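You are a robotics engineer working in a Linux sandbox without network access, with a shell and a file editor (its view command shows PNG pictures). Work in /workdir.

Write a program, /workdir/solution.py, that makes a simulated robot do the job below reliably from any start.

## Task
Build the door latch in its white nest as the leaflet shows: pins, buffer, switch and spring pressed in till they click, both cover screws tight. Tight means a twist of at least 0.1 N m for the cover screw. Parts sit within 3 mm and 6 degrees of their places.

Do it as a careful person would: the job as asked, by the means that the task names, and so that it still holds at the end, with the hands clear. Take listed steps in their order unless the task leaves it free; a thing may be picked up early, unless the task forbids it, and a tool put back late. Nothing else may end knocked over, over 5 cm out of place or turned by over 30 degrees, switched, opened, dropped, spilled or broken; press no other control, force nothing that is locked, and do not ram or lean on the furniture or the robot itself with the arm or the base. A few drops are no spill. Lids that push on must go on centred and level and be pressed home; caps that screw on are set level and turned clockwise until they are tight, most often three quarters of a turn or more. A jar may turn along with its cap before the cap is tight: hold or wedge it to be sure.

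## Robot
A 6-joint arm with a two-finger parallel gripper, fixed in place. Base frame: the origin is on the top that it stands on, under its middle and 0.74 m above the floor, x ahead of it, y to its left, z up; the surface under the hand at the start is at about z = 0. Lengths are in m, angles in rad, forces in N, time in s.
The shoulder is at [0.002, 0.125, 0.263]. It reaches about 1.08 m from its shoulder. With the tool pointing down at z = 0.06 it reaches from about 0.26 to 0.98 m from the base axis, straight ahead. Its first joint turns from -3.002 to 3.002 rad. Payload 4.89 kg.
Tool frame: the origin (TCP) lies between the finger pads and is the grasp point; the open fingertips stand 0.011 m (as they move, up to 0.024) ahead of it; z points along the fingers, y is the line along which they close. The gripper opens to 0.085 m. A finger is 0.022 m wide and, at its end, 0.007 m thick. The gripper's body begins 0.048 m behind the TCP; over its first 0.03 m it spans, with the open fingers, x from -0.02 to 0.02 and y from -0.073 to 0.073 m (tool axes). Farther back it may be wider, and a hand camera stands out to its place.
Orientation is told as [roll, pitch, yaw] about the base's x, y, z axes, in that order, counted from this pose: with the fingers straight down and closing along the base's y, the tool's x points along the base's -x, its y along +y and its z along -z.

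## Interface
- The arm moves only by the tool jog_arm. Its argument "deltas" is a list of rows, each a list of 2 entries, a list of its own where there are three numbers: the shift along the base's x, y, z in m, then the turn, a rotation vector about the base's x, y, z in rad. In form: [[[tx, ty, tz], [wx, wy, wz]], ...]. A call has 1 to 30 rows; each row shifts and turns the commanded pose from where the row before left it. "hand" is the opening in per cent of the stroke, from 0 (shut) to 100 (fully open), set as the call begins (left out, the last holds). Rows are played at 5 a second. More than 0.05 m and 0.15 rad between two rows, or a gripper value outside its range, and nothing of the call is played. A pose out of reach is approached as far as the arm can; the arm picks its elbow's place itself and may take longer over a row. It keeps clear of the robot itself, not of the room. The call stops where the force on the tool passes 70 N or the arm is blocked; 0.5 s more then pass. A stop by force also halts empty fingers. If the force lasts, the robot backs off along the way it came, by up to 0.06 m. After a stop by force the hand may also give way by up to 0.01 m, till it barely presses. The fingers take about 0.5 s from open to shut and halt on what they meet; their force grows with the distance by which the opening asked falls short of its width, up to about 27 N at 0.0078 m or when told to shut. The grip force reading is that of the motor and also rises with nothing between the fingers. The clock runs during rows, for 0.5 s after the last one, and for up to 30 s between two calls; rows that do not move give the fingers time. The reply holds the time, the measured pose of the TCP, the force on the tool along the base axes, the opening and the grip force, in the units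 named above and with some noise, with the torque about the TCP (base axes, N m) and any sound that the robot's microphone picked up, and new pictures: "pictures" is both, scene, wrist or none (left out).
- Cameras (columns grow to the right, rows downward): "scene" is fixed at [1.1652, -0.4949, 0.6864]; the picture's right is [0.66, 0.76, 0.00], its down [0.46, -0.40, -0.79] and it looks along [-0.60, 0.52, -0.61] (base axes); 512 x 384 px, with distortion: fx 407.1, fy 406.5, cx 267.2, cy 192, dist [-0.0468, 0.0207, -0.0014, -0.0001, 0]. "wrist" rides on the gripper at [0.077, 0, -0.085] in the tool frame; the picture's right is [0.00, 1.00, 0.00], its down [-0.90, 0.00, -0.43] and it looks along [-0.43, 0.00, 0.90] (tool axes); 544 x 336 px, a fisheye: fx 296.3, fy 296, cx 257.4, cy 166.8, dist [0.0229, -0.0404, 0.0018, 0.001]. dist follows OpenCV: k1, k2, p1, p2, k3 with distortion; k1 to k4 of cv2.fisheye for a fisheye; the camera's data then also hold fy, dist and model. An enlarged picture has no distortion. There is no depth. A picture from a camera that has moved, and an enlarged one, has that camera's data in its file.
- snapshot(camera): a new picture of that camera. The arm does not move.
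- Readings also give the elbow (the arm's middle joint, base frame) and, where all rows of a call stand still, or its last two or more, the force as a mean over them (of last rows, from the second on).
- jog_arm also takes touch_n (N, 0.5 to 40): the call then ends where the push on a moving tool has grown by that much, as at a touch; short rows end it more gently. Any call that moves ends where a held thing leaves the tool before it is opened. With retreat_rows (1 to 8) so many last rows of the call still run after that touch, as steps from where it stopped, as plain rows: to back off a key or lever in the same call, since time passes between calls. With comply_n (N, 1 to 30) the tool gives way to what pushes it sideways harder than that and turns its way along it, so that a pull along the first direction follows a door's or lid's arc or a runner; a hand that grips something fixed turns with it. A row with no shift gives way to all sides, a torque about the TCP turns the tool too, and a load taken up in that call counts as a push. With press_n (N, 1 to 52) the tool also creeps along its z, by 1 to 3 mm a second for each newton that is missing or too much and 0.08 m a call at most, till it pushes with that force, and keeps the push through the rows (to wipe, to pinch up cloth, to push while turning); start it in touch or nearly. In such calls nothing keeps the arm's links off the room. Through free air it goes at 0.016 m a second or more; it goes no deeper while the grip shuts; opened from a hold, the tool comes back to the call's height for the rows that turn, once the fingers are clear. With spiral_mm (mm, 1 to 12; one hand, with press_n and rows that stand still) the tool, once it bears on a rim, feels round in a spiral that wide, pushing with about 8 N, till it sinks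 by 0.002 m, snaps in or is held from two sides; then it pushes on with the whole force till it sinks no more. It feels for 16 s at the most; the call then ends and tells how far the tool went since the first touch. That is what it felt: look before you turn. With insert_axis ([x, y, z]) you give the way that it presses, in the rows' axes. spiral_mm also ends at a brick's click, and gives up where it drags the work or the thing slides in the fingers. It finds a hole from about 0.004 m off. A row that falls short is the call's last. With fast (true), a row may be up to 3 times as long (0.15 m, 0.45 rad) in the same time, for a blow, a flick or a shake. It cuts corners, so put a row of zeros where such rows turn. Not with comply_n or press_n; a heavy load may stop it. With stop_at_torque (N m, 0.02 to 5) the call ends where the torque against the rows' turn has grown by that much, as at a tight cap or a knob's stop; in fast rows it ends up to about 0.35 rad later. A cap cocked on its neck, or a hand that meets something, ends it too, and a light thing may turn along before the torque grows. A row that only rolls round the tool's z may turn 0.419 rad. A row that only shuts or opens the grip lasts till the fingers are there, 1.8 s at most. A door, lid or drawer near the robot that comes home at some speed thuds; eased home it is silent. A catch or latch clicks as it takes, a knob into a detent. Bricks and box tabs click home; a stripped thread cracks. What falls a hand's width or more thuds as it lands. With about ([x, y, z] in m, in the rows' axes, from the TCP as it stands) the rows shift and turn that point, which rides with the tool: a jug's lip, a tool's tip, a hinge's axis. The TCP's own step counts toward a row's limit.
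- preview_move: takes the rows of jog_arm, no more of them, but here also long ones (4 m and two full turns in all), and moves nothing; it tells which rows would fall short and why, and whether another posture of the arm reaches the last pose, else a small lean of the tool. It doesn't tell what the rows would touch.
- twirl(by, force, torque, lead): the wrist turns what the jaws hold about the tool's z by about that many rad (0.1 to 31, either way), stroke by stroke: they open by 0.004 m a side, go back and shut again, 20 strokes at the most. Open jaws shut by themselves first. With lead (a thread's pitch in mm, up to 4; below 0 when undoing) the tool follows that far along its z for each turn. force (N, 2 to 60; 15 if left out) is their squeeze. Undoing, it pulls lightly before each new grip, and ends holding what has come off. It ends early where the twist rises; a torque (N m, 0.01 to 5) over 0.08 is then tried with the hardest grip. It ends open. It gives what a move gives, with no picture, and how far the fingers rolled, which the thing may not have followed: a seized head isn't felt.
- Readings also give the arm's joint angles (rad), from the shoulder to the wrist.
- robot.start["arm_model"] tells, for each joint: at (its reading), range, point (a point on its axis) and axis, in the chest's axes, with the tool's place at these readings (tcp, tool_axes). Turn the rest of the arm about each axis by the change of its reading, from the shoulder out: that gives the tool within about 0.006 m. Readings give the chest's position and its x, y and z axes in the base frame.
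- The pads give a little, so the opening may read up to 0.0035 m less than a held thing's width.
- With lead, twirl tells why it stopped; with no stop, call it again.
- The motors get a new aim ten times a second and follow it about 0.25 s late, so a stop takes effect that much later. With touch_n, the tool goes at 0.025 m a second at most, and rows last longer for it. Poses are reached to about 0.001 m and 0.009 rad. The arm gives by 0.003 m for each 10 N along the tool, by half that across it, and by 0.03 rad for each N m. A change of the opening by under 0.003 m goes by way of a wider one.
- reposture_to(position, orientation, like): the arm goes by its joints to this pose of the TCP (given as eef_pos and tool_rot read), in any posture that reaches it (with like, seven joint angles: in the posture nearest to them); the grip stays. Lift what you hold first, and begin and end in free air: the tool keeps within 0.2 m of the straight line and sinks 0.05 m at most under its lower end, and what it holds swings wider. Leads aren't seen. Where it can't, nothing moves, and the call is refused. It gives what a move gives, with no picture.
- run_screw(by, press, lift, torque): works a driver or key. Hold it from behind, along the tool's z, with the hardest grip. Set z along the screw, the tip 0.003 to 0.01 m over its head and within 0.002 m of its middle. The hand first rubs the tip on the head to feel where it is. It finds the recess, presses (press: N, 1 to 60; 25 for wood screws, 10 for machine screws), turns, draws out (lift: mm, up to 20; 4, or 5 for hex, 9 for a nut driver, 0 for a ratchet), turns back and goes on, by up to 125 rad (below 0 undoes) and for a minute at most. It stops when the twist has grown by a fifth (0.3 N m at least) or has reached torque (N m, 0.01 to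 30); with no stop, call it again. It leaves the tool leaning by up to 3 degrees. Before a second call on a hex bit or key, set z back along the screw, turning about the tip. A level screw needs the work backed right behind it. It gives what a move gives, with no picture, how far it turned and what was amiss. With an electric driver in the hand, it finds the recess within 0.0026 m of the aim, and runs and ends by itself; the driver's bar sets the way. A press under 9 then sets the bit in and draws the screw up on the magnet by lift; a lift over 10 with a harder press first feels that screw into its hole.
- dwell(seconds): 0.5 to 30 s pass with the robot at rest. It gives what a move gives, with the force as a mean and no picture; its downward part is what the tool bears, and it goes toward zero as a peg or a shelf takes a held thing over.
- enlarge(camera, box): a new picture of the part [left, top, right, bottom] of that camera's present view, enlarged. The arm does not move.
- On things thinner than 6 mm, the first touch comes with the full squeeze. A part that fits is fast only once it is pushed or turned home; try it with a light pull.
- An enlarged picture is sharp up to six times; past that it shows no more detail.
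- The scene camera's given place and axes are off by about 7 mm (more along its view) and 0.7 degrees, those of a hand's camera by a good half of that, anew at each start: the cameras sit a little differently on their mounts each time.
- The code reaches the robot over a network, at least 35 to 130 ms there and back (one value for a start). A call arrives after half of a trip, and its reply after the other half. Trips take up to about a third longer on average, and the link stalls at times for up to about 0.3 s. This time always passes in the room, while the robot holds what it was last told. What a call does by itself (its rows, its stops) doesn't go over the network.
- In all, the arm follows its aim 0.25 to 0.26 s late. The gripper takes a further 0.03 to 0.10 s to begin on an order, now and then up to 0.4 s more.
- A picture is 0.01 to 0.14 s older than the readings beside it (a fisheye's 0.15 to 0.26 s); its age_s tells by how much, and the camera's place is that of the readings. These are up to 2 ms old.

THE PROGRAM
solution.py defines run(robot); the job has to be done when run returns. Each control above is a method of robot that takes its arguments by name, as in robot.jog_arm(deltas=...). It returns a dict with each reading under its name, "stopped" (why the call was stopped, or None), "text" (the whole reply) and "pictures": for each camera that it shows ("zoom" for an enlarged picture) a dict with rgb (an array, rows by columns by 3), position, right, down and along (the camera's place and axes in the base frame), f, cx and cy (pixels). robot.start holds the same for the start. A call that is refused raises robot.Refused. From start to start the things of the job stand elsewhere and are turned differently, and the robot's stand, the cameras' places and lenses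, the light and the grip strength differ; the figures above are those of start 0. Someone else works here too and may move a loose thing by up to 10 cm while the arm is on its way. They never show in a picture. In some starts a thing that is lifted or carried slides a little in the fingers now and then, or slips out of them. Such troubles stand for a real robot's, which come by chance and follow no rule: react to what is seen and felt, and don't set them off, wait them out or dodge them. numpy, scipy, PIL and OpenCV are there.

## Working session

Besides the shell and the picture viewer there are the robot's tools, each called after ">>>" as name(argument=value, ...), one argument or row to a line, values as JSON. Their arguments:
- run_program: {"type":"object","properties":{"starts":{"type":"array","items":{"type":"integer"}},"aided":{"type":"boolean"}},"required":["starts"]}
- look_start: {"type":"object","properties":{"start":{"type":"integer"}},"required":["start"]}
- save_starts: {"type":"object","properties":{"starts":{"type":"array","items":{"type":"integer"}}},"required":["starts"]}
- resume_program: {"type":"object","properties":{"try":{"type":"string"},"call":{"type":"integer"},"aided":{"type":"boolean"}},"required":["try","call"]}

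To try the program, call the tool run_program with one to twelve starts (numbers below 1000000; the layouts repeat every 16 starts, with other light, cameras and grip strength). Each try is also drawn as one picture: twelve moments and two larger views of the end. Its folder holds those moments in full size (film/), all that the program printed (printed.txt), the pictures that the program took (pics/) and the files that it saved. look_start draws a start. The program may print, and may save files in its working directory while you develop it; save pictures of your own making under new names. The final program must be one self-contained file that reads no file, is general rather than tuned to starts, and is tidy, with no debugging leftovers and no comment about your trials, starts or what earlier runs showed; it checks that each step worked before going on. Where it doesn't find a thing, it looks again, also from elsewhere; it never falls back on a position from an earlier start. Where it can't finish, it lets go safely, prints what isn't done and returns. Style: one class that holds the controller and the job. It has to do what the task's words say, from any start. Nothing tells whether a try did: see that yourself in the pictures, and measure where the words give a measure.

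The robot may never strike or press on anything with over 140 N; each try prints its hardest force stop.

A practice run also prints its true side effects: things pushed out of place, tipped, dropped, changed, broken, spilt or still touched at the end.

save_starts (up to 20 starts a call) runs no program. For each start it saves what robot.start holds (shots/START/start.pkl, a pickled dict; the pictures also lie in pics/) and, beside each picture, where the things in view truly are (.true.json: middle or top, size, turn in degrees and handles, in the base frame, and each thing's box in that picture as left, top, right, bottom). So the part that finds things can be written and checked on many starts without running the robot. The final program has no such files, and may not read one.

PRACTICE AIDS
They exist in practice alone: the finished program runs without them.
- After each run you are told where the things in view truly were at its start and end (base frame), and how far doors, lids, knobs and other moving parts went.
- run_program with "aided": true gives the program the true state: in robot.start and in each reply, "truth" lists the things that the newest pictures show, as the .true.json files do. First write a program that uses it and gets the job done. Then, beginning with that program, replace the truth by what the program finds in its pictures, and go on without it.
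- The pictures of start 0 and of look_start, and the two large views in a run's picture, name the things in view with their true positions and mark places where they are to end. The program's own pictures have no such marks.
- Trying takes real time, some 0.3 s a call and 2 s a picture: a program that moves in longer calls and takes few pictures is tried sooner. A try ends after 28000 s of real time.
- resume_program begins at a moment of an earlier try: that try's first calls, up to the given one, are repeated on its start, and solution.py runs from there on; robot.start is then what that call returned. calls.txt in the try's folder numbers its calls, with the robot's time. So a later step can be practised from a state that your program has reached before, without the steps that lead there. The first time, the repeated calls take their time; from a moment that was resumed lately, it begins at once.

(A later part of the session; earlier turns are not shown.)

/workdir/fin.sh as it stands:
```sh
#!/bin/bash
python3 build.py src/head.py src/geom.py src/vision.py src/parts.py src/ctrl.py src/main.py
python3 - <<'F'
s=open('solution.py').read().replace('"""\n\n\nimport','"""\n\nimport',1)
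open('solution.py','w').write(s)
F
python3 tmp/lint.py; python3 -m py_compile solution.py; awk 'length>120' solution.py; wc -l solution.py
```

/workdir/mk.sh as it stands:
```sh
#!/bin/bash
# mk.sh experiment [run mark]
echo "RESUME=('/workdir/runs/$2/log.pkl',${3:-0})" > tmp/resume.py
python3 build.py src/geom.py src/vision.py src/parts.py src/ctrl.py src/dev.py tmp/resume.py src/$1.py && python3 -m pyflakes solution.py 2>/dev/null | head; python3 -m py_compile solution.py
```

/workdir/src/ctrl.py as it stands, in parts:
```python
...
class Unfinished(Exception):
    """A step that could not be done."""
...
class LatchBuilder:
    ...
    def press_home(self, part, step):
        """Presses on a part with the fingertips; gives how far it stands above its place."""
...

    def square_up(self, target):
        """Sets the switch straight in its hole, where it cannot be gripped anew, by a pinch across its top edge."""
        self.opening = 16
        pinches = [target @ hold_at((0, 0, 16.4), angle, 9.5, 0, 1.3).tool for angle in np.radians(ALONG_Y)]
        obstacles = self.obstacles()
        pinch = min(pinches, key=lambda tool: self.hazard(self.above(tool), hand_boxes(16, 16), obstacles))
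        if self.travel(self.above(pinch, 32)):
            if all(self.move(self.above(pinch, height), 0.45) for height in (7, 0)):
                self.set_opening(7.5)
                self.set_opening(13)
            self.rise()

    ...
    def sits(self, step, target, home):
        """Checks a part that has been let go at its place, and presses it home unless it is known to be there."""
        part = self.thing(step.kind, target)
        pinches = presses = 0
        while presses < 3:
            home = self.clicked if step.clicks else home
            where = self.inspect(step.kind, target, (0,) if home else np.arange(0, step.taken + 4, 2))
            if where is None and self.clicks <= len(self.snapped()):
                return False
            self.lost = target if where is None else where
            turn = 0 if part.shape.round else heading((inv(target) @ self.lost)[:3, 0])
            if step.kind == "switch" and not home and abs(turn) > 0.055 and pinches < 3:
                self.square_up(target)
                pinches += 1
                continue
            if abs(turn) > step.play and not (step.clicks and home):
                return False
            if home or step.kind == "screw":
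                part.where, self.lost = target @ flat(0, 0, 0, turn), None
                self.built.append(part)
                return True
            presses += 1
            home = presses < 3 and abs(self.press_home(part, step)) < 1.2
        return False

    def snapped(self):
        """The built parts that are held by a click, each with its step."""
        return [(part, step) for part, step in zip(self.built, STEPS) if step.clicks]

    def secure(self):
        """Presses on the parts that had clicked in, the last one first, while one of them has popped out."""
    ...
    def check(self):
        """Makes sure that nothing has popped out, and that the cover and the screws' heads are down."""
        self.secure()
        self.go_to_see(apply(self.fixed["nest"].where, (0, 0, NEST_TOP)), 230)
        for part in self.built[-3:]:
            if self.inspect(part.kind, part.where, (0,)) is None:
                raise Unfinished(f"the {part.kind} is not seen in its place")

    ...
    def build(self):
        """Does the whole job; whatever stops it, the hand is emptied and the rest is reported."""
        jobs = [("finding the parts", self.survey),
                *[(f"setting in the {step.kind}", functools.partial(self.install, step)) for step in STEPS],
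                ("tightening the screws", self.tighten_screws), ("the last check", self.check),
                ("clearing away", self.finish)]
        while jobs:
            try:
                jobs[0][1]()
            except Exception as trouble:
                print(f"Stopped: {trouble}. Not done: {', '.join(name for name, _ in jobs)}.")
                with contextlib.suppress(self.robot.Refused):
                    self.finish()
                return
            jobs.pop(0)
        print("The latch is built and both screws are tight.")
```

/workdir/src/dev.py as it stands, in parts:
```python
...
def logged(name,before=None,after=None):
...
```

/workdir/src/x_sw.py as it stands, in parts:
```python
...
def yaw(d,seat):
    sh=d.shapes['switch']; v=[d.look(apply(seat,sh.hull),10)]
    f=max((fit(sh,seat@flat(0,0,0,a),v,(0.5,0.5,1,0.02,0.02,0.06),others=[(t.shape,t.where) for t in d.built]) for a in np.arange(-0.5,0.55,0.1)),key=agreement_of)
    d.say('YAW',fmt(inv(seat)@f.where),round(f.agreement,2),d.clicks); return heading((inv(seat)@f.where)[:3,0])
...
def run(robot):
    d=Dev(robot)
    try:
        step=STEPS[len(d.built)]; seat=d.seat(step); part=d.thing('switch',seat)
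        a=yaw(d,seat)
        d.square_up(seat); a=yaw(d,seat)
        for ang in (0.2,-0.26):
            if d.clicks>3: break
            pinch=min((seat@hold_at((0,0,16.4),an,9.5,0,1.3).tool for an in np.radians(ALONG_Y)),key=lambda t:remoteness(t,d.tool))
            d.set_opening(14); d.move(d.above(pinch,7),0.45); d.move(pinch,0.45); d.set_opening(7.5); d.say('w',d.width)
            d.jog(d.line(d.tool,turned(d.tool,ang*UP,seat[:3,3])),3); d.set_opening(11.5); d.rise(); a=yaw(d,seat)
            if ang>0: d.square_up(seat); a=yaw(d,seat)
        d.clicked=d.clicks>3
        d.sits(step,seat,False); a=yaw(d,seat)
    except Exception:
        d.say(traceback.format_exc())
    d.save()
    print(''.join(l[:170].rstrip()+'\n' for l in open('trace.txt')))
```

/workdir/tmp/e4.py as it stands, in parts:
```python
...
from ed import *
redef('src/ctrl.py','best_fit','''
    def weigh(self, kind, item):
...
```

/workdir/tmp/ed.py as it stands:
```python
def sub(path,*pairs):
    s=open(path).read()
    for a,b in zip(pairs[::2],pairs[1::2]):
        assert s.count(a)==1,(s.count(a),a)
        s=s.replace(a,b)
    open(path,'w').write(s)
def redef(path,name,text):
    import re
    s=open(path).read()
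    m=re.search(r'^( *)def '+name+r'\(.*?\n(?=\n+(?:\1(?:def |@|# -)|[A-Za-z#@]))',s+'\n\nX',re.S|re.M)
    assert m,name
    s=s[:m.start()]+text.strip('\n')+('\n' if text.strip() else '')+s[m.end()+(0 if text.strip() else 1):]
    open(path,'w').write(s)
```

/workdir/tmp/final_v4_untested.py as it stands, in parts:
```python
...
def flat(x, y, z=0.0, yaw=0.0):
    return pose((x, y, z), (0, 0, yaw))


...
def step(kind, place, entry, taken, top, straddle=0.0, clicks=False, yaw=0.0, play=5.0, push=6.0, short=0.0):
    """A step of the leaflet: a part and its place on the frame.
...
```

```bash
cd /workdir; export OMP_NUM_THREADS=1 OPENBLAS_NUM_THREADS=1; cat > tmp/e.py <<'F'
import sys; sys.path.insert(0,'tmp')
from ed import *
sub('src/ctrl.py',
'''    def square_up(self, target):
''','''    def square_up(self, target, turn):
''',
'''        self.opening = 16
''','''        self.opening = min(12 + 21.5 * abs(turn), 15.7)
''',
'''                self.square_up(target)
''','''                self.square_up(target, turn)
''')
F
python3 tmp/e.py; grep -n "def square_up" -A12 src/ctrl.py; grep -n "def sits" -A28 src/ctrl.py; echo "logged('square_up')" >> src/dev.py; sed -n '/\[114 255s\]/,/\[196 /p' runs/049_start136/trace.txt | grep -v -E "MARK|travel failed|out of reach" | cut -c1-210
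```

```text
1031:    def square_up(self, target, turn):
1032-        """Sets the switch straight in its hole, where it cannot be gripped anew, by a pinch across its top edge."""
1033-        self.opening = min(12 + 21.5 * abs(turn), 15.7)
1034-        pinches = [target @ hold_at((0, 0, 16.4), angle, 9.5, 0, 1.3).tool for angle in np.radians(ALONG_Y)]
1035-        obstacles = self.obstacles()
1036-        pinch = min(pinches, key=lambda tool: self.hazard(self.above(tool), hand_boxes(16, 16), obstacles))
1037-        if self.travel(self.above(pinch, 32)):
1038-            if all(self.move(self.above(pinch, height), 0.45) for height in (7, 0)):
1039-                self.set_opening(7.5)
1040-                self.set_opening(13)
1041-            self.rise()
1042-
1043-    def inspect(self, kind, target, heights):
1060:    def sits(self, step, target, home):
1061-        """Checks a part that has been let go at its place, and presses it home unless it is known to be there."""
1062-        part = self.thing(step.kind, target)
1063-        pinches = presses = 0
1064-        while presses < 3:
1065-            home = self.clicked if step.clicks else home
1066-            where = self.inspect(step.kind, target, (0,) if home else np.arange(0, step.taken + 4, 2))
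1067-            if where is None and self.clicks <= len(self.snapped()):
1068-                return False
1069-            self.lost = target if where is None else where
1070-            turn = 0 if part.shape.round else heading((inv(target) @ self.lost)[:3, 0])
1071-            if step.kind == "switch" and not home and abs(turn) > 0.055 and pinches < 3:
1072-                self.square_up(target, turn)
1073-                pinches += 1
1074-                continue
1075-            if abs(turn) > step.play and not (step.clicks and home):
1076-                return False
1077-            if home or step.kind == "screw":
1078-                part.where, self.lost = target @ flat(0, 0, 0, turn), None
1079-                self.built.append(part)
1080-                return True
1081-            presses += 1
1082-            home = presses < 3 and abs(self.press_home(part, step)) < 1.2
1083-        return False
1084-
1085-    def snapped(self):
1086-        """The built parts that are held by a click, each with its step."""
1087-        return [(part, step) for part, step in zip(self.built, STEPS) if step.clicks]
1088-
[114 255s]     jog_arm {} | stopped in row 10: the held thing left the tool; the commanded pose is now the measured one F [0.0, 0.3, -0.2] w 0.0
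[114 255s] lower SLIPPED [ 220. -575.    0.] 219.60 -574.90 78.10 /127.1 127.3 0.8;
[121 269s] inspect False None 
[121 269s] sits False 
[121 269s] set_in False 
[125 278s] reconsider pin 2 0 -> 0.2 220.97 -565.40 41.95 /102.3 137.0 -23.2; cpu31
[125 278s] examine pin 3 [ 221. -572.   35.] -> None cpu39
[129 317s] examine pin 0.67 [ 300. -229.   15.] -> None 
[133 328s] examine screw 0.65 [ 383. -499.    8.] -> None 
[137 339s] search pin 0 claw:0.87 pawl:0.87 lever:0.93 cover:0.89 switch:0.66 spring:0.83(t12) screw:0.88! screw:0.49 buffer:0.90 
[141 350s] examine screw 0.49 [ 298. -229.    8.] -> None 
[145 361s] search pin 1 claw:0.87 pawl:0.87 lever:0.93 cover:0.89 switch:0.66 spring:0.83(t12) screw:0.88! buffer:0.90 screw:0.86! screw:0.32(t91) cpu17
[149 388s] examine screw 0.32 [ 179. -661.   21.] -> None cpu5
[166 428s] search pin 2 claw:0.88 pawl:0.60 lever:0.94 cover:0.96 switch:0.76 spring:0.81(t90) screw:0.58 buffer:0.89 pin:0.67 pin:0.62(t98) pin:0.40 cpu13
[170 448s] examine pin 0.67 [ 383. -498.   15.] -> None 
[174 456s] examine pin 0.62 [ 314. -482.    6.] -> 0.83 cpu3
[174 456s] find pin 320.51 -472.56 7.74 /52.6 -86.8 46.0; 0.83 t98 None cpu82
[174 456s] plan pin 24 None 
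[174 456s] plan pin 8 (16.7, '-23.00 0.00 18.00 /0.0 90.0 0.0;', 19) 
[178 467s]     jog_arm {'touch_n': 4} | stopped in row 6: the force on the tool changed by as much as was asked; the commanded pose now lies on the row's line, as far along as the tool got F [-0.9, -0.3, 0.8] w
[178 467s] close_on False 19.0 10 0.45 -0.26 -5.94 /-0.3 -0.1 -0.1; 
[179 468s] pick False 19.0 
[179 468s] restage None 
[183 476s] reconsider pin 2 0.79 -> 0.79 320.51 -472.66 7.66 /52.5 -86.8 45.9; cpu8
[183 476s] examine pin 0.83 [ 314. -485.    6.] -> 0.79 cpu11
[183 476s] find pin 320.51 -472.66 7.66 /52.5 -86.8 45.9; 0.79 t98 None cpu11
[183 476s] plan pin 24 None 
[183 476s] plan pin 8 (20.7, '23.00 0.00 26.00 /-0.0 -90.0 -0.0;', 19) 
[189 498s] close_on True 9.8 10 0.27 0.17 0.58 /-0.0 0.2 -0.1; 
[190 499s] pick True 9.8 
[193 511s]     jog_arm {'touch_n': 3} | stopped in row 10: the force on the tool changed by as much as was asked; the commanded pose now lies on the row's line, as far along as the tool got F [0.3, -0.7, 0.2] w
[195 514s] set_down None 
[195 514s] restage None 
[199 525s] examine pin 3 [ 442. -330.    6.] -> 0.81 
[199 525s] find pin 429.31 -322.43 7.64 /118.1 -32.0 103.4; 0.81 t98 None 
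[199 525s] plan pin 24 (18.0, '-21.92 0.00 28.61 /0.0 135.0 0.0;', 19) 
[212 545s] move True 9 (0.6, 0.6, 0.45)
[214 548s] close_on True 9.6 10 0.16 -0.39 -0.16 /0.1 -0.0 -0.0; 
[215 549s] pick True 9.6 
[217 555s] look_at_hold 0.27 0.05 -0.03 /-0.1 0.2 0.1; 0.82 
[225 566s] move True 8 (0.4, 0.4, 1.2)
[226 568s]     jog_arm {'press_n': 6.0, 'insert_axis': [0, 0, -1]} | heard: snap F [-0.8, 1.1, 4.9] w 0.0096
[226 568s] lower True 0.53 -0.11 -0.03 /-0.3 -0.2 0.0; [-0.8  1.1  4.9] True cpu2
[229 571s] inspect 0.11 0.22 0.02 /0.2 0.1 0.0; None 
[229 571s] sits True 
[229 571s] set_in True cpu2
[229 571s] install DONE pin real 920 cpu 169 cpu103
[233 582s] examine buffer 0.89 [ 188. -356.    9.] -> 0.93 
[233 582s] find buffer 187.44 -356.78 -0.08 /-0.0 -0.0 -1.6; 0.93 t0 None 
[233 582s] plan buffer 24 (3.9, '-0.61 0.00 33.07 /-0.0 -170.0 -0.0;', 24) cpu2
[244 600s] close_on True 14.8 15 0.25 0.39 0.54 /0.1 0.2 0.2; 
[245 602s] pick True 14.8 
[248 610s] look_at_hold 0.42 0.02 0.12 /-0.1 -0.5 0.1; 0.88 
[255 618s]     jog_arm {'press_n': 6.0, 'insert_axis': [0, 0, -1]} | heard: snap F [-1.2, 0.7, 5.0] w 0.0148
[255 618s] lower True -0.84 0.05 0.75 /-0.2 0.2 -0.2; [-1.2  0.7  5. ] True 
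[258 622s] inspect -0.30 0.19 -0.09 /0.0 -0.1 0.0; None 
[258 622s] sits True 
[258 622s] set_in True 
[258 622s] install DONE buffer real 970 cpu 173 cpu4
[262 631s] examine switch 0.76 [ 456. -526.    8.] -> 0.87 cpu3
[262 631s] find switch 455.61 -522.36 -0.06 /-0.0 0.0 -11.5; 0.87 t0 None cpu3
[262 631s] plan switch 1 (4.0, '0.00 -11.00 35.16 /127.3 127.3 0.0;', 30.5) 
[269 647s] close_on True 22.0 21.5 0.02 -0.14 0.19 /-0.3 -0.0 0.3; 
[270 648s] pick True 22.0 
[272 653s] look_at_hold 0.02 -0.07 0.02 /0.1 -1.0 -0.1; 0.9 
[280 663s]     jog_arm {'press_n': 6.0, 'insert_axis': [0, 0, -1]} | heard: snap F [-0.4, 0.1, 4.3] w 0.022
[280 663s] lower True -0.24 0.24 0.39 /0.0 -0.1 -0.1; [-0.4  0.1  4.3] True 
[283 666s] inspect 0.18 0.73 0.86 /-0.4 -0.1 0.0; None 
[283 666s] sits True 
[283 666s] set_in True 
[283 666s] install DONE switch real 1013 cpu 176 cpu3
[287 675s] examine spring 0.81 [ 345. -494.    7.] -> 0.75 cpu2
[287 675s] find spring 336.06 -498.53 0.35 /-15.4 -3.7 -152.0; 0.75 t12 None cpu2
[287 675s] plan spring 1 (3.1, '0.00 0.00 36.20 /180.0 -0.0 0.0;', 20.6) 
[293 686s] close_on True 12.1 11.6 0.03 -0.25 -0.08 /0.1 -0.4 -0.1; 
[294 688s] pick True 12.1 
[296 693s] look_at_hold -0.00 -0.00 0.05 /0.0 0.3 0.1; 0.94 
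[299 700s]     jog_arm {'press_n': 7, 'insert_axis': [0, 0, -1], 'spiral_mm': 2.5} | the tool went since the first touch: [-0.0004, 0.0019, -0.0035] / heard: snap / stopped in row 3: it sank and bears again, or
[299 700s] lower True 1.45 0.66 -0.46 /0.1 -0.0 -0.2; [-0.1  0.   0.8] True 
[302 703s] inspect 0.90 0.22 0.81 /-0.3 1.1 -0.0; None 
[302 703s] sits True 
[302 703s] set_in True 
[302 703s] install DONE spring real 1047 cpu 179 cpu3
[304 709s] examine claw 0.88 [ 163. -955.    8.] -> 0.9 
[304 709s] find claw 164.43 -966.78 -0.00 /-0.0 -0.0 104.3; 0.9 t0 None 
[304 709s] plan claw 1 (7.2, '3.74 -0.66 37.43 /-174.9 15.3 30.8;', 27) 
[312 725s] close_on True 17.8 18 -0.14 0.23 -0.14 /0.2 0.2 0.1; 
[313 727s] pick True 17.8 
[315 731s] look_at_hold 0.16 0.09 0.13 /-0.4 0.4 -0.8; 0.88 
[318 753s]     jog_arm {'press_n': 7, 'insert_axis': [0, 0, -1], 'spiral_mm': 2.5} | the tool went since the first touch: [0.0001, 0.0007, -0.001] F [-3.3, 1.6, 7.7] w 0.0178
[318 753s] lower True -0.21 -0.19 -0.91 /-0.6 1.0 -2.0; [-3.3  1.6  7.7] False 
[321 757s] inspect -0.18 0.24 0.38 /-1.0 1.1 -0.1; None 
[321 757s] sits True 
[321 757s] set_in True 
[321 757s] install DONE claw real 1106 cpu 181 cpu2
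[325 765s] examine pawl 0.6 [ 214. -801.    8.] -> 0.86 
[325 765s] find pawl 207.74 -817.51 -0.04 /-0.0 -0.0 175.0; 0.86 t0 None 
[325 765s] plan pawl 1 (4.1, '0.00 0.00 29.46 /113.3 -139.9 -0.0;', 30.6) 
[332 779s] close_on True 21.5 21.6 0.39 0.37 0.02 /-0.1 -0.2 0.5; 
[333 780s] pick True 21.5 
[335 784s] look_at_hold 0.12 -0.03 0.14 /0.4 0.5 -0.3; 0.91 
[338 806s]     jog_arm {'press_n': 7, 'insert_axis': [0, 0, -1], 'spiral_mm': 2.5} | the tool went since the first touch: [-0.0013, 0.001, -0.0005] F [0.7, -0.4, 5.4] w 0.0215
[338 806s] lower True 0.40 0.71 2.21 /-1.2 1.1 -1.3; [ 0.7 -0.4  5.4] False 
[341 810s] inspect 0.02 0.14 -0.13 /-0.5 0.0 -0.2; None 
[344 817s]     jog_arm {'touch_n': 4} | stopped in row 8: the force on the tool changed by as much as was asked; the commanded pose now lies on the row's line, as far along as the tool got F [-0.6, 0.2, 0.4] w 
[346 820s] press_home 0.54 False 
[347 820s] inspect -0.14 0.10 0.45 /-0.2 -0.1 -0.4; None 
[347 820s] sits True 
[347 820s] set_in True 
[347 820s] install DONE pawl real 1186 cpu 185 cpu3
[349 826s] examine lever 0.94 [ 312. -835.   10.] -> 0.93 
[349 826s] find lever 289.03 -828.76 -0.01 /0.0 -0.0 11.1; 0.93 t0 None 
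[349 826s] plan lever 1 (5.2, '31.19 -15.61 26.91 /175.4 -40.5 0.0;', 26.4) 
[359 841s] close_on True 17.8 17.4 0.59 0.47 -0.21 /-0.1 -0.5 -0.0; 
[360 843s] pick True 17.8 
[362 847s] look_at_hold 0.21 -0.02 0.32 /-0.2 0.7 -0.1; 0.93 
[365 856s]     jog_arm {'press_n': 7, 'insert_axis': [0, 0, -1], 'spiral_mm': 2.5} | the tool went since the first touch: [-0.0004, -0.0011, 0.0] / stopped in row 3: it sank and bears again, or is held from two
[365 856s] lower True 0.06 0.90 -0.12 /-0.3 -0.2 -1.3; [1.4 0.3 3.2] False 
[368 859s] inspect -0.03 0.88 0.30 /-0.4 0.2 -1.1; None 
[368 859s] sits True 
[368 859s] set_in True 
[368 859s] install DONE lever real 1224 cpu 186 
[370 862s] examine cover 0.96 [ 138. -496.    8.] -> 0.88 
[370 862s] find cover 143.30 -502.39 -0.00 /-0.0 0.0 42.2; 0.88 t0 None 
[370 862s] plan cover 1 (1.3, '-8.00 17.05 33.13 /180.0 -0.0 0.0;', 14.5) 
[378 878s] close_on True 5.7 5.5 -0.27 0.60 0.42 /0.1 0.1 0.2; 
[379 880s] pick True 5.7 
[380 882s]     jog_arm {} | stopped in row 7: the held thing left the tool; the commanded pose is now the measured one F [-0.7, 0.4, 0.2] w 0.0
[380 882s] lower SLIPPED [ 177. -547.    0.] 158.70 -546.60 149.60 /-153.6 -93.4 0.2;
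[380 882s] set_in SLIPPED [ 177. -547.    0.] 158.70 -546.60 149.60 /-153.6 -93.4 0.2;
[385 892s] search cover 0 screw:0.58 screw:0.90! cover:0.84! cpu3
[387 900s] examine cover 0.84 [ 134. -498.    8.] -> 0.89 
[387 900s] find cover 139.60 -505.26 -0.01 /0.0 -0.0 38.4; 0.89 t0 None 
[387 900s] plan cover 1 (1.1, '-4.00 17.05 33.13 /180.0 -0.0 0.0;', 14.5) 
[394 916s] close_on True 5.8 5.5 0.31 -0.58 0.31 /-0.0 -0.2 -0.2; 
[395 917s] pick True 5.8 
[397 921s] look_at_hold -0.11 -0.08 0.13 /0.5 0.3 0.0; 0.86 
[399 924s] lower True -0.16 0.65 1.23 /0.1 -0.1 -0.2; [ 0.2 -0.2 -0.9] False 
[402 927s] inspect 0.10 0.47 -0.12 /0.1 -0.1 -0.3; None 
[406 935s]     jog_arm {'touch_n': 4} | stopped in row 7: the force on the tool changed by as much as was asked; the commanded pose now lies on the row's line, as far along as the tool got F [0.0, 0.5, -0.2] w 
[408 939s] press_home 0.24 False 
[409 939s] inspect -0.03 0.64 -0.14 /0.3 -0.1 -0.3; None 
[409 939s] sits True 
[409 939s] set_in True 
[409 939s] install DONE cover real 1300 cpu 191 cpu5
[413 947s] examine screw 0.9 [ 383. -499.    8.] -> 0.88 
[413 947s] find screw 383.05 -499.09 0.00 /-0.0 -0.0 -0.8; 0.88 t0 None 
[413 947s] plan screw 24 (0.9, '0.00 0.00 32.30 /0.0 180.0 0.0;', 20) 
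[419 959s] close_on True 10.8 11 0.44 -0.19 0.39 /0.2 0.0 0.4; 
[420 961s] pick True 10.8 
[420 961s] free_turn 202.54 -652.04 40.02 /-0.0 -0.0 75.0; 4.71 
[422 967s] look_at_hold -0.36 0.04 0.04 /-0.1 -1.0 0.0; 0.95 
[427 977s]     jog_arm {'press_n': 7, 'insert_axis': [0, 0, -1], 'spiral_mm': 2.5} | the tool went since the first touch: [0.0, -0.0005, -0.0004] / stopped in row 3: it sank and bears again, or is held from two
[427 977s] lower True -0.36 0.23 -0.57 /-0.1 -0.3 0.1; [-0.4  0.4  0.1] False 
[432 989s] inspect -0.44 0.08 -0.37 /0.4 -0.3 0.0; None 
[432 989s] sits True 
[432 989s] set_in True 
[432 989s] install DONE screw real 1364 cpu 193 cpu2
[436 999s] examine screw 0.58 [ 299. -229.    8.] -> 0.87 
[436 999s] find screw 298.12 -229.11 0.00 /-0.0 0.0 0.3; 0.87 t0 None 
[436 999s] plan screw 24 (0.9, '0.00 0.00 32.30 /0.0 180.0 0.0;', 20) 
[442 1011s] close_on True 11.0 11 0.53 0.27 -0.01 /-0.0 -0.2 -0.2; 
[443 1013s] pick True 11.0 
[443 1013s] free_turn 202.59 -548.04 40.02 /-0.0 -0.0 75.0; 4.71 
[445 1019s] look_at_hold -0.28 0.03 0.08 /-0.2 -0.8 -0.0; 0.93 
[451 1031s]     jog_arm {'press_n': 7, 'insert_axis': [0, 0, -1], 'spiral_mm': 2.5} | the tool went since the first touch: [-0.0013, -0.0013, -0.0072] / stopped in row 3: it sank and bears again, or is held fro
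[451 1031s] lower True -0.99 0.94 -1.42 /-0.2 -0.2 -0.2; [-1.3 -0.1 -0.7] False 
[456 1043s] inspect -0.49 0.26 0.63 /0.7 -0.1 -0.0; None 
[456 1043s] sits True 
[456 1043s] set_in True 
[456 1043s] install DONE screw real 1431 cpu 195 cpu2
[460 1050s] find_block True ('80.20 -318.03 -0.00 /0.0 0.0 67.7;', None) 
[464 1062s] close_on True 42.0 42 -0.24 -0.56 -0.08 /-0.1 0.4 -0.0; 
[466 1066s] take_driver None 
[466 1066s] free_turn 202.54 -652.04 50.02 /-0.0 -0.0 -105.0; 4.71 
[468 1073s] look_at_hold -1.08 -0.52 0.02 /0.1 -0.3 -0.1; 0.88 
[469 1076s]     jog_arm {'touch_n': 3} | stopped in row 15: the force on the tool changed by as much as was asked; the commanded pose now lies on the row's line, as far along as the tool got F [0.5, -0.4, -3.0]
[472 1079s] look_at_hold 0.01 0.01 -0.16 /-0.0 0.0 0.0; 0.9 
[472 1079s] gauge_tip 39.14 -0.51 188.10 /-178.9 0.0 18.3; 
[481 1090s] move True 9 (0.7, 0.7, 1.5)
[482 1091s] engage 3.05 level 2.85 0.41 -0.11 3.05 /-0.1 -0.0 0.4; [0.  1.  3.9] 
[483 1098s] stroke False -0.10 -0.81 2.55 /-0.0 0.1 90.2; 4.71 0.0 [-0.2  0.3  4.1] 
[497 1118s] move True 13 (0.7, 0.7, 1.5)
[498 1120s] engage 2.55 level 2.3 -0.48 -0.15 2.55 /0.0 -0.1 -0.0; [0.2 0.5 3.9] 
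[499 1126s] stroke False -0.18 -1.18 1.85 /0.1 0.1 90.0; 4.71 0.018 [-2.   1.9  4.9] 
[501 1133s] engage 1.95 level 1.8 -0.59 0.04 1.95 /0.1 0.1 -0.0; [0.6 0.7 6.5] 
[502 1139s] stroke False -0.28 -1.40 1.35 /-0.2 0.1 89.9; 4.71 0.0 [-1.7  0.5  3.7] 
[505 1147s] engage 1.25 level 1.2 -0.79 -0.00 1.25 /-0.0 0.3 -0.1; [0.3 1.9 3.6] 
[506 1154s] stroke False 0.17 -0.41 0.46 /-0.5 -0.0 90.1; 4.71 -0.04 [-0.8 -1.   4. ] 
[510 1163s] engage 0.55 level 0.5 -0.03 -0.02 0.55 /-0.1 -0.0 -0.2; [0.5 1.1 5.7] 
[511 1169s] stroke False 0.24 -0.90 -0.04 /-0.2 -0.2 89.8; 4.72 -0.03 [-0.3  0.6  4.1] 
[514 1177s] engage -0.05 level -0.2 -0.32 -0.10 -0.05 /-0.1 -0.0 -0.0; [-0.6  0.2  5.9] 
[515 1184s] stroke False 0.07 -1.40 -0.84 /-0.4 -0.0 90.2; 4.71 0.01 [-0.4 -0.5  3.5] 
[519 1193s] engage -0.65 level -0.8 -0.59 -0.30 -0.65 /-0.2 0.2 -0.3; [-1.   1.2  4.4] 
[520 1199s] stroke False 0.16 -0.82 -1.24 /-0.5 0.1 89.8; 4.72 -0.021 [-0.6 -0.7  1.7] 
[523 1207s] engage -1.25 level -1.4 -0.68 0.10 -1.25 /-0.1 0.2 -0.2; [-0.9  1.3  3.3] 
[524 1210s]     jog_arm {'fast': True, 'stop_at_torque': 0.1} | stopped in row 8: the torque grew by the amount asked; the commanded pose is now the measured one F [-0.7, -0.6, -2.5] w 0.042
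[527 1214s] stroke True 1.01 0.70 -2.34 /0.3 0.1 -91.9; 1.6 0.23 [ 0.1  0.7 10.6] 
[528 1216s] drive None 
[528 1216s] free_turn 202.59 -548.04 50.02 /-0.0 -0.0 -105.0; 4.71 
[530 1220s] look_at_hold 0.59 0.43 0.15 /-0.1 -0.5 0.0; 0.86 
[531 1224s]     jog_arm {'touch_n': 3} | stopped in row 14: the force on the tool changed by as much as was asked; the commanded pose now lies on the row's line, as far along as the tool got F [-0.7, 0.0, -2.8]
[534 1226s] look_at_hold 0.30 0.08 -0.23 /-0.0 0.2 0.0; 0.85 
[534 1226s] gauge_tip 40.15 -0.00 188.59 /179.1 0.0 -17.9; 
[537 1231s] engage 3.08 level 2.85 0.04 -0.43 3.08 /0.2 0.1 0.0; [0.5 0.  4.5] 
[538 1237s] stroke False -0.26 -0.78 2.37 /-0.3 0.3 90.2; 4.71 0.019 [-0.1  2.1  3. ] 
[544 1248s] engage 2.37 level 2.33 -0.69 -0.36 2.37 /-0.0 0.3 0.2; [-0.8  1.4  4.4] 
[545 1255s] stroke False -0.21 -1.21 1.07 /-0.4 0.0 89.8; 4.72 0.01 [0.3 0.2 3.3] 
[552 1267s] look_at_hold -0.08 0.00 5.54 /0.0 -0.7 -0.0; 0.89 
[554 1270s] engage 2.58 level 1.62 -0.24 -0.09 2.58 /-0.3 0.5 -0.0; [-0.6  1.5  4.3] 
[555 1276s] stroke False -0.34 -0.85 2.07 /-0.7 0.3 89.8; 4.72 -0.01 [ 0.1 -0.4  3. ] 
[557 1283s] engage 2.07 level 1.83 -0.64 -0.23 2.07 /0.1 0.6 -0.0; [0.1 1.6 4.7] 
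[558 1289s] stroke False -0.38 -0.92 1.36 /-0.7 0.7 90.0; 4.71 0.03 [-0.7  1.1  2.3] 
[565 1302s] engage 1.18 level 1.32 -0.90 -0.28 1.18 /-0.2 0.2 -0.1; [1.3 1.3 3.7] 
[566 1308s] stroke False -0.75 -1.06 0.68 /-0.5 0.1 89.8; 4.72 0.003 [-0.5 -1.   2. ] 
[572 1318s] look_at_hold 1.51 0.18 5.15 /-0.1 -0.1 0.0; 0.89 
[586 1335s] move True 14 (0.7, 0.7, 1.5)
[587 1336s] engage 0.56 level 0.43 -0.43 -0.37 0.56 /-0.1 0.1 0.2; [-0.4  1.1  4.7] 
[588 1342s] stroke False -0.37 -0.79 -0.14 /-0.1 0.0 89.9; 4.71 -0.019 [0.4 2.  3.4] 
[593 1353s] engage -0.16 level -0.19 -0.92 -0.38 -0.16 /-0.1 0.4 0.2; [0.3 1.2 5.5] 
[594 1359s] stroke False -0.76 0.16 -0.95 /-0.4 0.1 90.1; 4.71 -0.021 [-0.2  0.5  3.8] 
[597 1367s] engage -0.64 level -0.91 -0.14 0.09 -0.64 /0.1 0.1 -0.0; [-0.1  0.4  4.6] 
[598 1372s]     jog_arm {'fast': True, 'stop_at_torque': 0.1} | stopped in row 25: the torque grew by the amount asked; the commanded pose is now the measured one F [-0.2, -0.2, -2.6] w 0.042
[602 1378s] stroke True -0.28 -0.88 -2.14 /0.2 0.5 101.2; 4.52 0.309 [-0.6  0.1  8.3] 
[603 1380s] drive None 
[605 1384s] look_at_hold 0.01 0.12 0.11 /-0.1 -0.2 -0.0; 0.94 
[608 1391s]     jog_arm {'touch_n': 5} | stopped in row 16: the force on the tool changed by as much as was asked; the commanded pose now lies on the row's line, as far along as the tool got F [-0.2, -0.2, -1.3
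[611 1396s] return_driver None 
[613 1399s] inspect -0.01 0.27 -0.40 /0.3 -0.2 0.3; None 
[614 1399s] inspect -0.29 0.16 -0.76 /0.4 -0.4 0.0; None 
[615 1399s] inspect -0.31 0.02 -0.85 /-0.5 0.6 0.0; None 
[617 1402s] END real 1910 cpu 198
```

```bash
cd /workdir; export OMP_NUM_THREADS=1 OPENBLAS_NUM_THREADS=1; cat > tmp/e.py <<'F'
import sys; sys.path.insert(0,'tmp')
from ed import *
sub('src/ctrl.py',
'''            if step.kind == "switch" and not home and abs(turn) > 0.055 and pinches < 3:
''','''            if step.kind == "switch" and abs(turn) > (0.085 if home else 0.055) and pinches < 3:
''')
F
python3 tmp/e.py; python3 - <<'F'
s=open('src/x_sw.py').read()
a=s.index("        d.square_up(seat); a=yaw"); b=s.index("    except Exception")
s=s[:a]+'''        d.clicked=False
        d.press_home(part,step); a=yaw(d,seat)
        d.sits(step,seat,False); a=yaw(d,seat)
        d.secure(); a=yaw(d,seat)
'''+s[b:]
s=s.replace("logged('square_up')\n","")
open('src/x_sw.py','w').write(s)
F
./mk.sh x_sw 049_start138 339
```

```text
(no output)
```

>>> resume_program(
  try="049_start138",
  call=339,
)

```text
start 138: the program ran to its end; ended at 930 s after 64 calls; force stops 0; side effects: none; picture: runs/053_start138/film.png
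truly, at the start (base frame, m): latch frame middle [0.11, 0.399, 0.012], turned -57.0 degrees; latch claw middle [-0.093, 0.48, 0.008], turned -25.0 degrees; latch pawl middle [0.029, 0.549, 0.008], turned 165.0 degrees; release lever middle [0.208, 0.246, 0.01], turned 94.0 degrees; latch cover middle [0.124, 0.709, 0.009], turned 17.0 degrees; pivot pin middle [0.259, 0.704, 0.015], turned -33.0 degrees; pivot pin middle [0.062, 0.635, 0.015], turned 82.0 degrees; rubber buffer middle [0.437, 0.809, 0.008], turned 141.0 degrees; micro switch middle [0.3, 0.538, 0.008], turned 14.0 degrees; pawl spring middle [0.273, 0.475, 0.007], turned 118.0 degrees; cover screw middle [0.441, 0.619, 0.008], turned 42.0 degrees; leaflet middle [-0.029, 0.825, 0.133], turned 41.0 degrees
truly, at the end (base frame, m): latch frame middle [0.198, 0.58, 0.032], turned 45.0 degrees; latch claw middle [-0.093, 0.48, 0.008], turned -25.0 degrees; latch pawl middle [0.029, 0.549, 0.008], turned 165.0 degrees; release lever middle [0.208, 0.246, 0.01], turned 94.0 degrees; latch cover middle [0.124, 0.709, 0.009], turned 17.0 degrees; pivot pin middle [0.185, 0.556, 0.035], turned 38.0 degrees; pivot pin middle [0.211, 0.607, 0.035], turned -63.0 degrees; rubber buffer middle [0.186, 0.592, 0.029], turned -141.0 degrees; micro switch middle [0.164, 0.574, 0.029], turned 37.0 degrees; pawl spring middle [0.273, 0.475, 0.007], turned 118.0 degrees; cover screw middle [0.441, 0.619, 0.008], turned 42.0 degrees; cover screw middle [0.368, 0.713, 0.01], turned 65.0 degrees; way bar (green end pushed in: it drives in; red: o middle [0.246, 0.84, 0.108], slid to 0.005 (shut -0.005, open 0.005); electric cross screwdriver middle [0.243, 0.844, 0.159], turned 27.0 degrees; electric cross screwdriver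 shaft middle [0.243, 0.844, 0.055], turned to -0.0 degrees (shut 0.0, open 360.0); tool block middle [0.243, 0.845, 0.035], turned 27.0 degrees
truly, parts that move: way bar (green end pushed in: it drives in; red: o slides from -5 (shut) to 5 (open) mm: 5 at the start, 5 to 5 on the way, 5 at the end; electric cross screwdriver shaft turns from 0 (shut) to 360 (open) degrees: -0 at the start, -0 to -0 on the way, -0 at the end
[341 817s] YAW 0.47 0.39 1.26 /-0.0 -0.5 -7.8; 0.89 3
[347 827s]     jog_arm {'touch_n': 4} | heard: snap / stopped in row 8: the force on the tool changed by as much as was asked; the commanded pose now lies on the row's li
[349 830s] press_home 0.05 True
[350 830s] YAW 0.80 0.65 0.79 /0.8 0.2 -8.8; 0.94 4
[355 840s] inspect 0.49 0.05 -0.44 /0.8 -0.4 -7.6; None
[364 860s] set_opening 7.5 7.6 [-0.7 -1.9  7.1]
[365 862s] set_opening 13 12.7 [-0.3  0.2  0.4]
[366 863s] square_up None
[372 875s] inspect 0.59 0.08 -0.61 /0.1 -0.4 -8.3; None
[376 884s] set_opening 7.5 7.6 [0.3 0.1 4.5]
[377 886s] set_opening 13 12.6 [ 1.  -0.7 -0.3]
[378 888s] square_up None
[384 900s] inspect 0.51 -0.15 -0.86 /-0.1 -0.1 -7.5; None
[393 915s] set_opening 7.5 7.5 [0.7 0.7 4. ]
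[394 916s] set_opening 13 13.6 [0.  0.2 0.3]
[395 918s] square_up None
[401 930s] inspect 0.72 -0.05 -0.82 /-0.1 -0.1 -7.8; None
[401 930s] sits True cpu3
[402 930s] YAW 0.87 0.60 0.38 /0.7 0.0 -8.4; 0.92 4
[403 930s] YAW 0.85 0.59 0.36 /0.7 0.1 -8.5; 0.91 4
```

```bash
cd /workdir; export OMP_NUM_THREADS=1 OPENBLAS_NUM_THREADS=1; sed -i 's/angle, 9.5, 0, 1.3).tool/angle, 9.5, 0, 2.3).tool/' src/ctrl.py; ./mk.sh x_sw 049_start138 339
```

```text
(no output)
```

>>> resume_program(
  try="049_start138",
  call=339,
)

```text
start 138: the program ran to its end; ended at 918 s after 58 calls; force stops 0; side effects: none; picture: runs/054_start138/film.png
truly, at the start (base frame, m): latch frame middle [0.11, 0.399, 0.012], turned -57.0 degrees; latch claw middle [-0.093, 0.48, 0.008], turned -25.0 degrees; latch pawl middle [0.029, 0.549, 0.008], turned 165.0 degrees; release lever middle [0.208, 0.246, 0.01], turned 94.0 degrees; latch cover middle [0.124, 0.709, 0.009], turned 17.0 degrees; pivot pin middle [0.259, 0.704, 0.015], turned -33.0 degrees; pivot pin middle [0.062, 0.635, 0.015], turned 82.0 degrees; rubber buffer middle [0.437, 0.809, 0.008], turned 141.0 degrees; micro switch middle [0.3, 0.538, 0.008], turned 14.0 degrees; pawl spring middle [0.273, 0.475, 0.007], turned 118.0 degrees; cover screw middle [0.441, 0.619, 0.008], turned 42.0 degrees; leaflet middle [-0.029, 0.825, 0.133], turned 41.0 degrees
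truly, at the end (base frame, m): latch frame middle [0.198, 0.58, 0.032], turned 45.0 degrees; latch claw middle [-0.093, 0.48, 0.008], turned -25.0 degrees; latch pawl middle [0.029, 0.549, 0.008], turned 165.0 degrees; release lever middle [0.208, 0.246, 0.01], turned 94.0 degrees; latch cover middle [0.124, 0.709, 0.009], turned 17.0 degrees; pivot pin middle [0.185, 0.556, 0.035], turned 37.0 degrees; pivot pin middle [0.211, 0.607, 0.035], turned -63.0 degrees; rubber buffer middle [0.186, 0.592, 0.029], turned -141.0 degrees; micro switch middle [0.164, 0.574, 0.029], turned 37.0 degrees; pawl spring middle [0.273, 0.475, 0.007], turned 118.0 degrees; cover screw middle [0.441, 0.619, 0.008], turned 42.0 degrees; cover screw middle [0.368, 0.713, 0.01], turned 65.0 degrees; way bar (green end pushed in: it drives in; red: o middle [0.246, 0.84, 0.108], slid to 0.005 (shut -0.005, open 0.005); electric cross screwdriver middle [0.243, 0.844, 0.159], turned 27.0 degrees; electric cross screwdriver shaft middle [0.243, 0.844, 0.055], turned to -0.0 degrees (shut 0.0, open 360.0); tool block middle [0.243, 0.845, 0.035], turned 27.0 degrees
truly, parts that move: way bar (green end pushed in: it drives in; red: o slides from -5 (shut) to 5 (open) mm: 5 at the start, 5 to 5 on the way, 5 at the end; electric cross screwdriver shaft turns from 0 (shut) to 360 (open) degrees: -0 at the start, -0 to -0 on the way, -0 at the end
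[341 817s] YAW 0.47 0.38 1.26 /-0.0 -0.5 -7.8; 0.89 3
[346 826s]     jog_arm {'touch_n': 4} | heard: snap / stopped in row 9: the force on the tool changed by as much as was asked; the commanded pose now lies on the row's li
[348 829s] press_home 0.45 True
[349 829s] YAW 0.56 0.85 0.67 /0.9 0.4 -9.0; 0.94 4
[354 840s] inspect 0.55 0.04 -0.79 /0.9 -0.4 -7.7; None
[360 852s]     jog_arm {'touch_n': 6} | stopped in row 4: the force on the tool changed by as much as was asked; the commanded pose now lies on the row's line, as far alo
[360 852s] move False 1 0.45
[361 854s] square_up None
[367 865s] inspect 0.54 -0.18 -0.68 /0.0 -0.3 -8.0; None
[373 877s]     jog_arm {'touch_n': 6} | stopped in row 4: the force on the tool changed by as much as was asked; the commanded pose now lies on the row's line, as far alo
[373 877s] move False 1 0.45
[374 878s] square_up None
[380 890s] inspect 0.64 -0.02 -0.77 /0.3 -0.2 -7.3; None
[389 905s]     jog_arm {'touch_n': 6} | stopped in row 4: the force on the tool changed by as much as was asked; the commanded pose now lies on the row's line, as far alo
[389 905s] move False 1 0.45
[390 907s] square_up None
[395 918s] inspect 0.54 -0.08 -0.98 /-0.0 -0.3 -8.4; None
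[395 918s] sits True cpu2
[396 918s] YAW 0.42 0.71 0.63 /0.6 0.0 -8.2; 0.89 4
[397 918s] YAW 0.42 0.71 0.62 /0.6 0.0 -8.2; 0.88 4
```

```bash
cd /workdir; export OMP_NUM_THREADS=1 OPENBLAS_NUM_THREADS=1; sed -i 's/angle, 9.5, 0, 2.3).tool/angle, 9.5, 0, 1.3).tool/' src/ctrl.py; cat > tmp/e.py <<'F'
import sys; sys.path.insert(0,'tmp')
from ed import *
sub('src/ctrl.py',
'''            if step.kind == "switch" and abs(turn) > (0.085 if home else 0.055) and pinches < 3:
''','''            if step.kind == "switch" and abs(turn) > 0.055 and self.clicks <= len(self.snapped()) and pinches < 3:
''',
'''                part.where, self.lost = target @ flat(0, 0, 0, turn), None
''','''                part.where, part.turn, self.lost = target @ flat(0, 0, 0, turn), turn, None
''',
'''        """Makes sure that nothing has popped out, and that the cover and the screws' heads are down."""
        self.secure()
''','''        """Makes sure that nothing has popped out or is askew, and that the cover and the screws' heads are down."""
        self.secure()
        for part in self.built:
            if abs(part.turn) > np.radians(6):
                raise Unfinished(f"the {part.kind} has clicked in askew")
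''',
'''        """Sets the switch straight in its hole, where it cannot be gripped anew, by a pinch across its top edge."""
''','''        """Sets the loose switch straight in its hole, too narrow a place to grip it anew, by pinching its top edge."""
''')
F
python3 tmp/e.py; grep -n "built.append\|built.pop" src/ctrl.py; python3 - <<'F'
s=open('src/x_sw.py').read()
a=s.index("        d.clicked=False"); b=s.index("    except Exception")
s=s[:a]+'''        d.clicked=False
        d.sits(step,seat,False); a=yaw(d,seat)
        d.secure()
'''+s[b:]
open('src/x_sw.py','w').write(s)
F
./mk.sh x_sw 049_start138 339
```

```text
1079:                self.built.append(part)
1134:        self.lost = self.built.pop().where if redo else None
```

>>> resume_program(
  try="049_start138",
  call=339,
)

```text
start 138: the program ran to its end; ended at 857 s after 24 calls; force stops 0; side effects: none; picture: runs/055_start138/film.png
truly, at the start (base frame, m): latch frame middle [0.11, 0.399, 0.012], turned -57.0 degrees; latch claw middle [-0.093, 0.48, 0.008], turned -25.0 degrees; latch pawl middle [0.029, 0.549, 0.008], turned 165.0 degrees; release lever middle [0.208, 0.246, 0.01], turned 94.0 degrees; latch cover middle [0.124, 0.709, 0.009], turned 17.0 degrees; pivot pin middle [0.259, 0.704, 0.015], turned -33.0 degrees; pivot pin middle [0.062, 0.635, 0.015], turned 82.0 degrees; rubber buffer middle [0.437, 0.809, 0.008], turned 141.0 degrees; micro switch middle [0.3, 0.538, 0.008], turned 14.0 degrees; pawl spring middle [0.273, 0.475, 0.007], turned 118.0 degrees; cover screw middle [0.441, 0.619, 0.008], turned 42.0 degrees; leaflet middle [-0.029, 0.825, 0.133], turned 41.0 degrees
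truly, at the end (base frame, m): latch frame middle [0.198, 0.58, 0.032], turned 45.0 degrees; latch claw middle [-0.093, 0.48, 0.008], turned -25.0 degrees; latch pawl middle [0.029, 0.549, 0.008], turned 165.0 degrees; release lever middle [0.208, 0.246, 0.01], turned 94.0 degrees; latch cover middle [0.124, 0.709, 0.009], turned 17.0 degrees; pivot pin middle [0.185, 0.556, 0.035], turned 37.0 degrees; pivot pin middle [0.211, 0.607, 0.035], turned -63.0 degrees; rubber buffer middle [0.186, 0.592, 0.029], turned -141.0 degrees; micro switch middle [0.164, 0.574, 0.029], turned 44.0 degrees; pawl spring middle [0.273, 0.475, 0.007], turned 118.0 degrees; cover screw middle [0.441, 0.619, 0.008], turned 42.0 degrees; cover screw middle [0.368, 0.713, 0.01], turned 65.0 degrees; way bar (green end pushed in: it drives in; red: o middle [0.246, 0.84, 0.108], slid to 0.005 (shut -0.005, open 0.005); electric cross screwdriver shaft middle [0.243, 0.844, 0.055], turned to -0.0 degrees (shut 0.0, open 360.0); tool block middle [0.243, 0.845, 0.035], turned 27.0 degrees; electric cross screwdriver middle [0.243, 0.844, 0.159], turned 27.0 degrees
truly, parts that move: way bar (green end pushed in: it drives in; red: o slides from -5 (shut) to 5 (open) mm: 5 at the start, 5 to 5 on the way, 5 at the end; electric cross screwdriver shaft turns from 0 (shut) to 360 (open) degrees: -0 at the start, -0 to -0 on the way, -0 at the end
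[341 817s] YAW 0.47 0.38 1.25 /-0.0 -0.5 -7.8; 0.9 3
[346 828s] inspect 0.36 0.05 0.25 /0.1 -0.6 -7.6; None
[353 842s] set_opening 7.5 10.0 [ 0.9 -0.7  0.7]
[354 843s] set_opening 13 13.299999999999999 [-0.3  1.   0.6]
[355 845s] square_up None
[356 845s] inspect 0.32 -0.13 0.65 /-1.1 -0.1 -1.0; None
[359 853s]     jog_arm {'touch_n': 4} | heard: snap / stopped in row 8: the force on the tool changed by as much as was asked; the commanded pose now lies on the row's li
[361 856s] press_home 0.15 True
[362 856s] inspect 0.53 -0.21 -0.05 /0.2 -0.6 -1.2; None
[362 856s] sits True cpu2
[363 856s] YAW 0.38 -0.29 0.14 /0.2 -0.1 -1.2; 0.94 4
```

```bash
cd /workdir; export OMP_NUM_THREADS=1 OPENBLAS_NUM_THREADS=1; ./fin.sh; cp solution.py tmp/final_v5.py; head -22 solution.py; grep -n -i -E "trial|start [0-9]|debug|TODO|earlier run|open\(" solution.py
```

```text
undefined set()
unused {'THREAD'}
no attr set() unused methods set() unused attrs set()
['                print(f"Stopped: {trouble}. Not done: {\', \'.join(name for name, _ in jobs)}.")', '        print("The latch is built and both screws are tight.")']
2204 solution.py
"""Builds the door latch in its nest and tightens its cover screws.

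The kit's parts are modelled as solids and found by fitting their edges to the hand camera's pictures.  Each one is
gripped, looked at in the fingers, lowered by touch and checked in its place; what gets away is sought again.
"""

import contextlib
import functools
import itertools
from operator import attrgetter, itemgetter
from types import SimpleNamespace as Bag

import cv2
import numpy as np
from scipy.ndimage import binary_erosion
from scipy.spatial import ConvexHull, cKDTree
from scipy.spatial.transform import Rotation

# ---------------------------------------------------------------------------
# Poses.  Lengths are in mm throughout; a pose is a 4 x 4 matrix.
# ---------------------------------------------------------------------------

1701:        A picture hardly shows the depth of a small thing, so each trial slides it one way only, and is doubted."""
```

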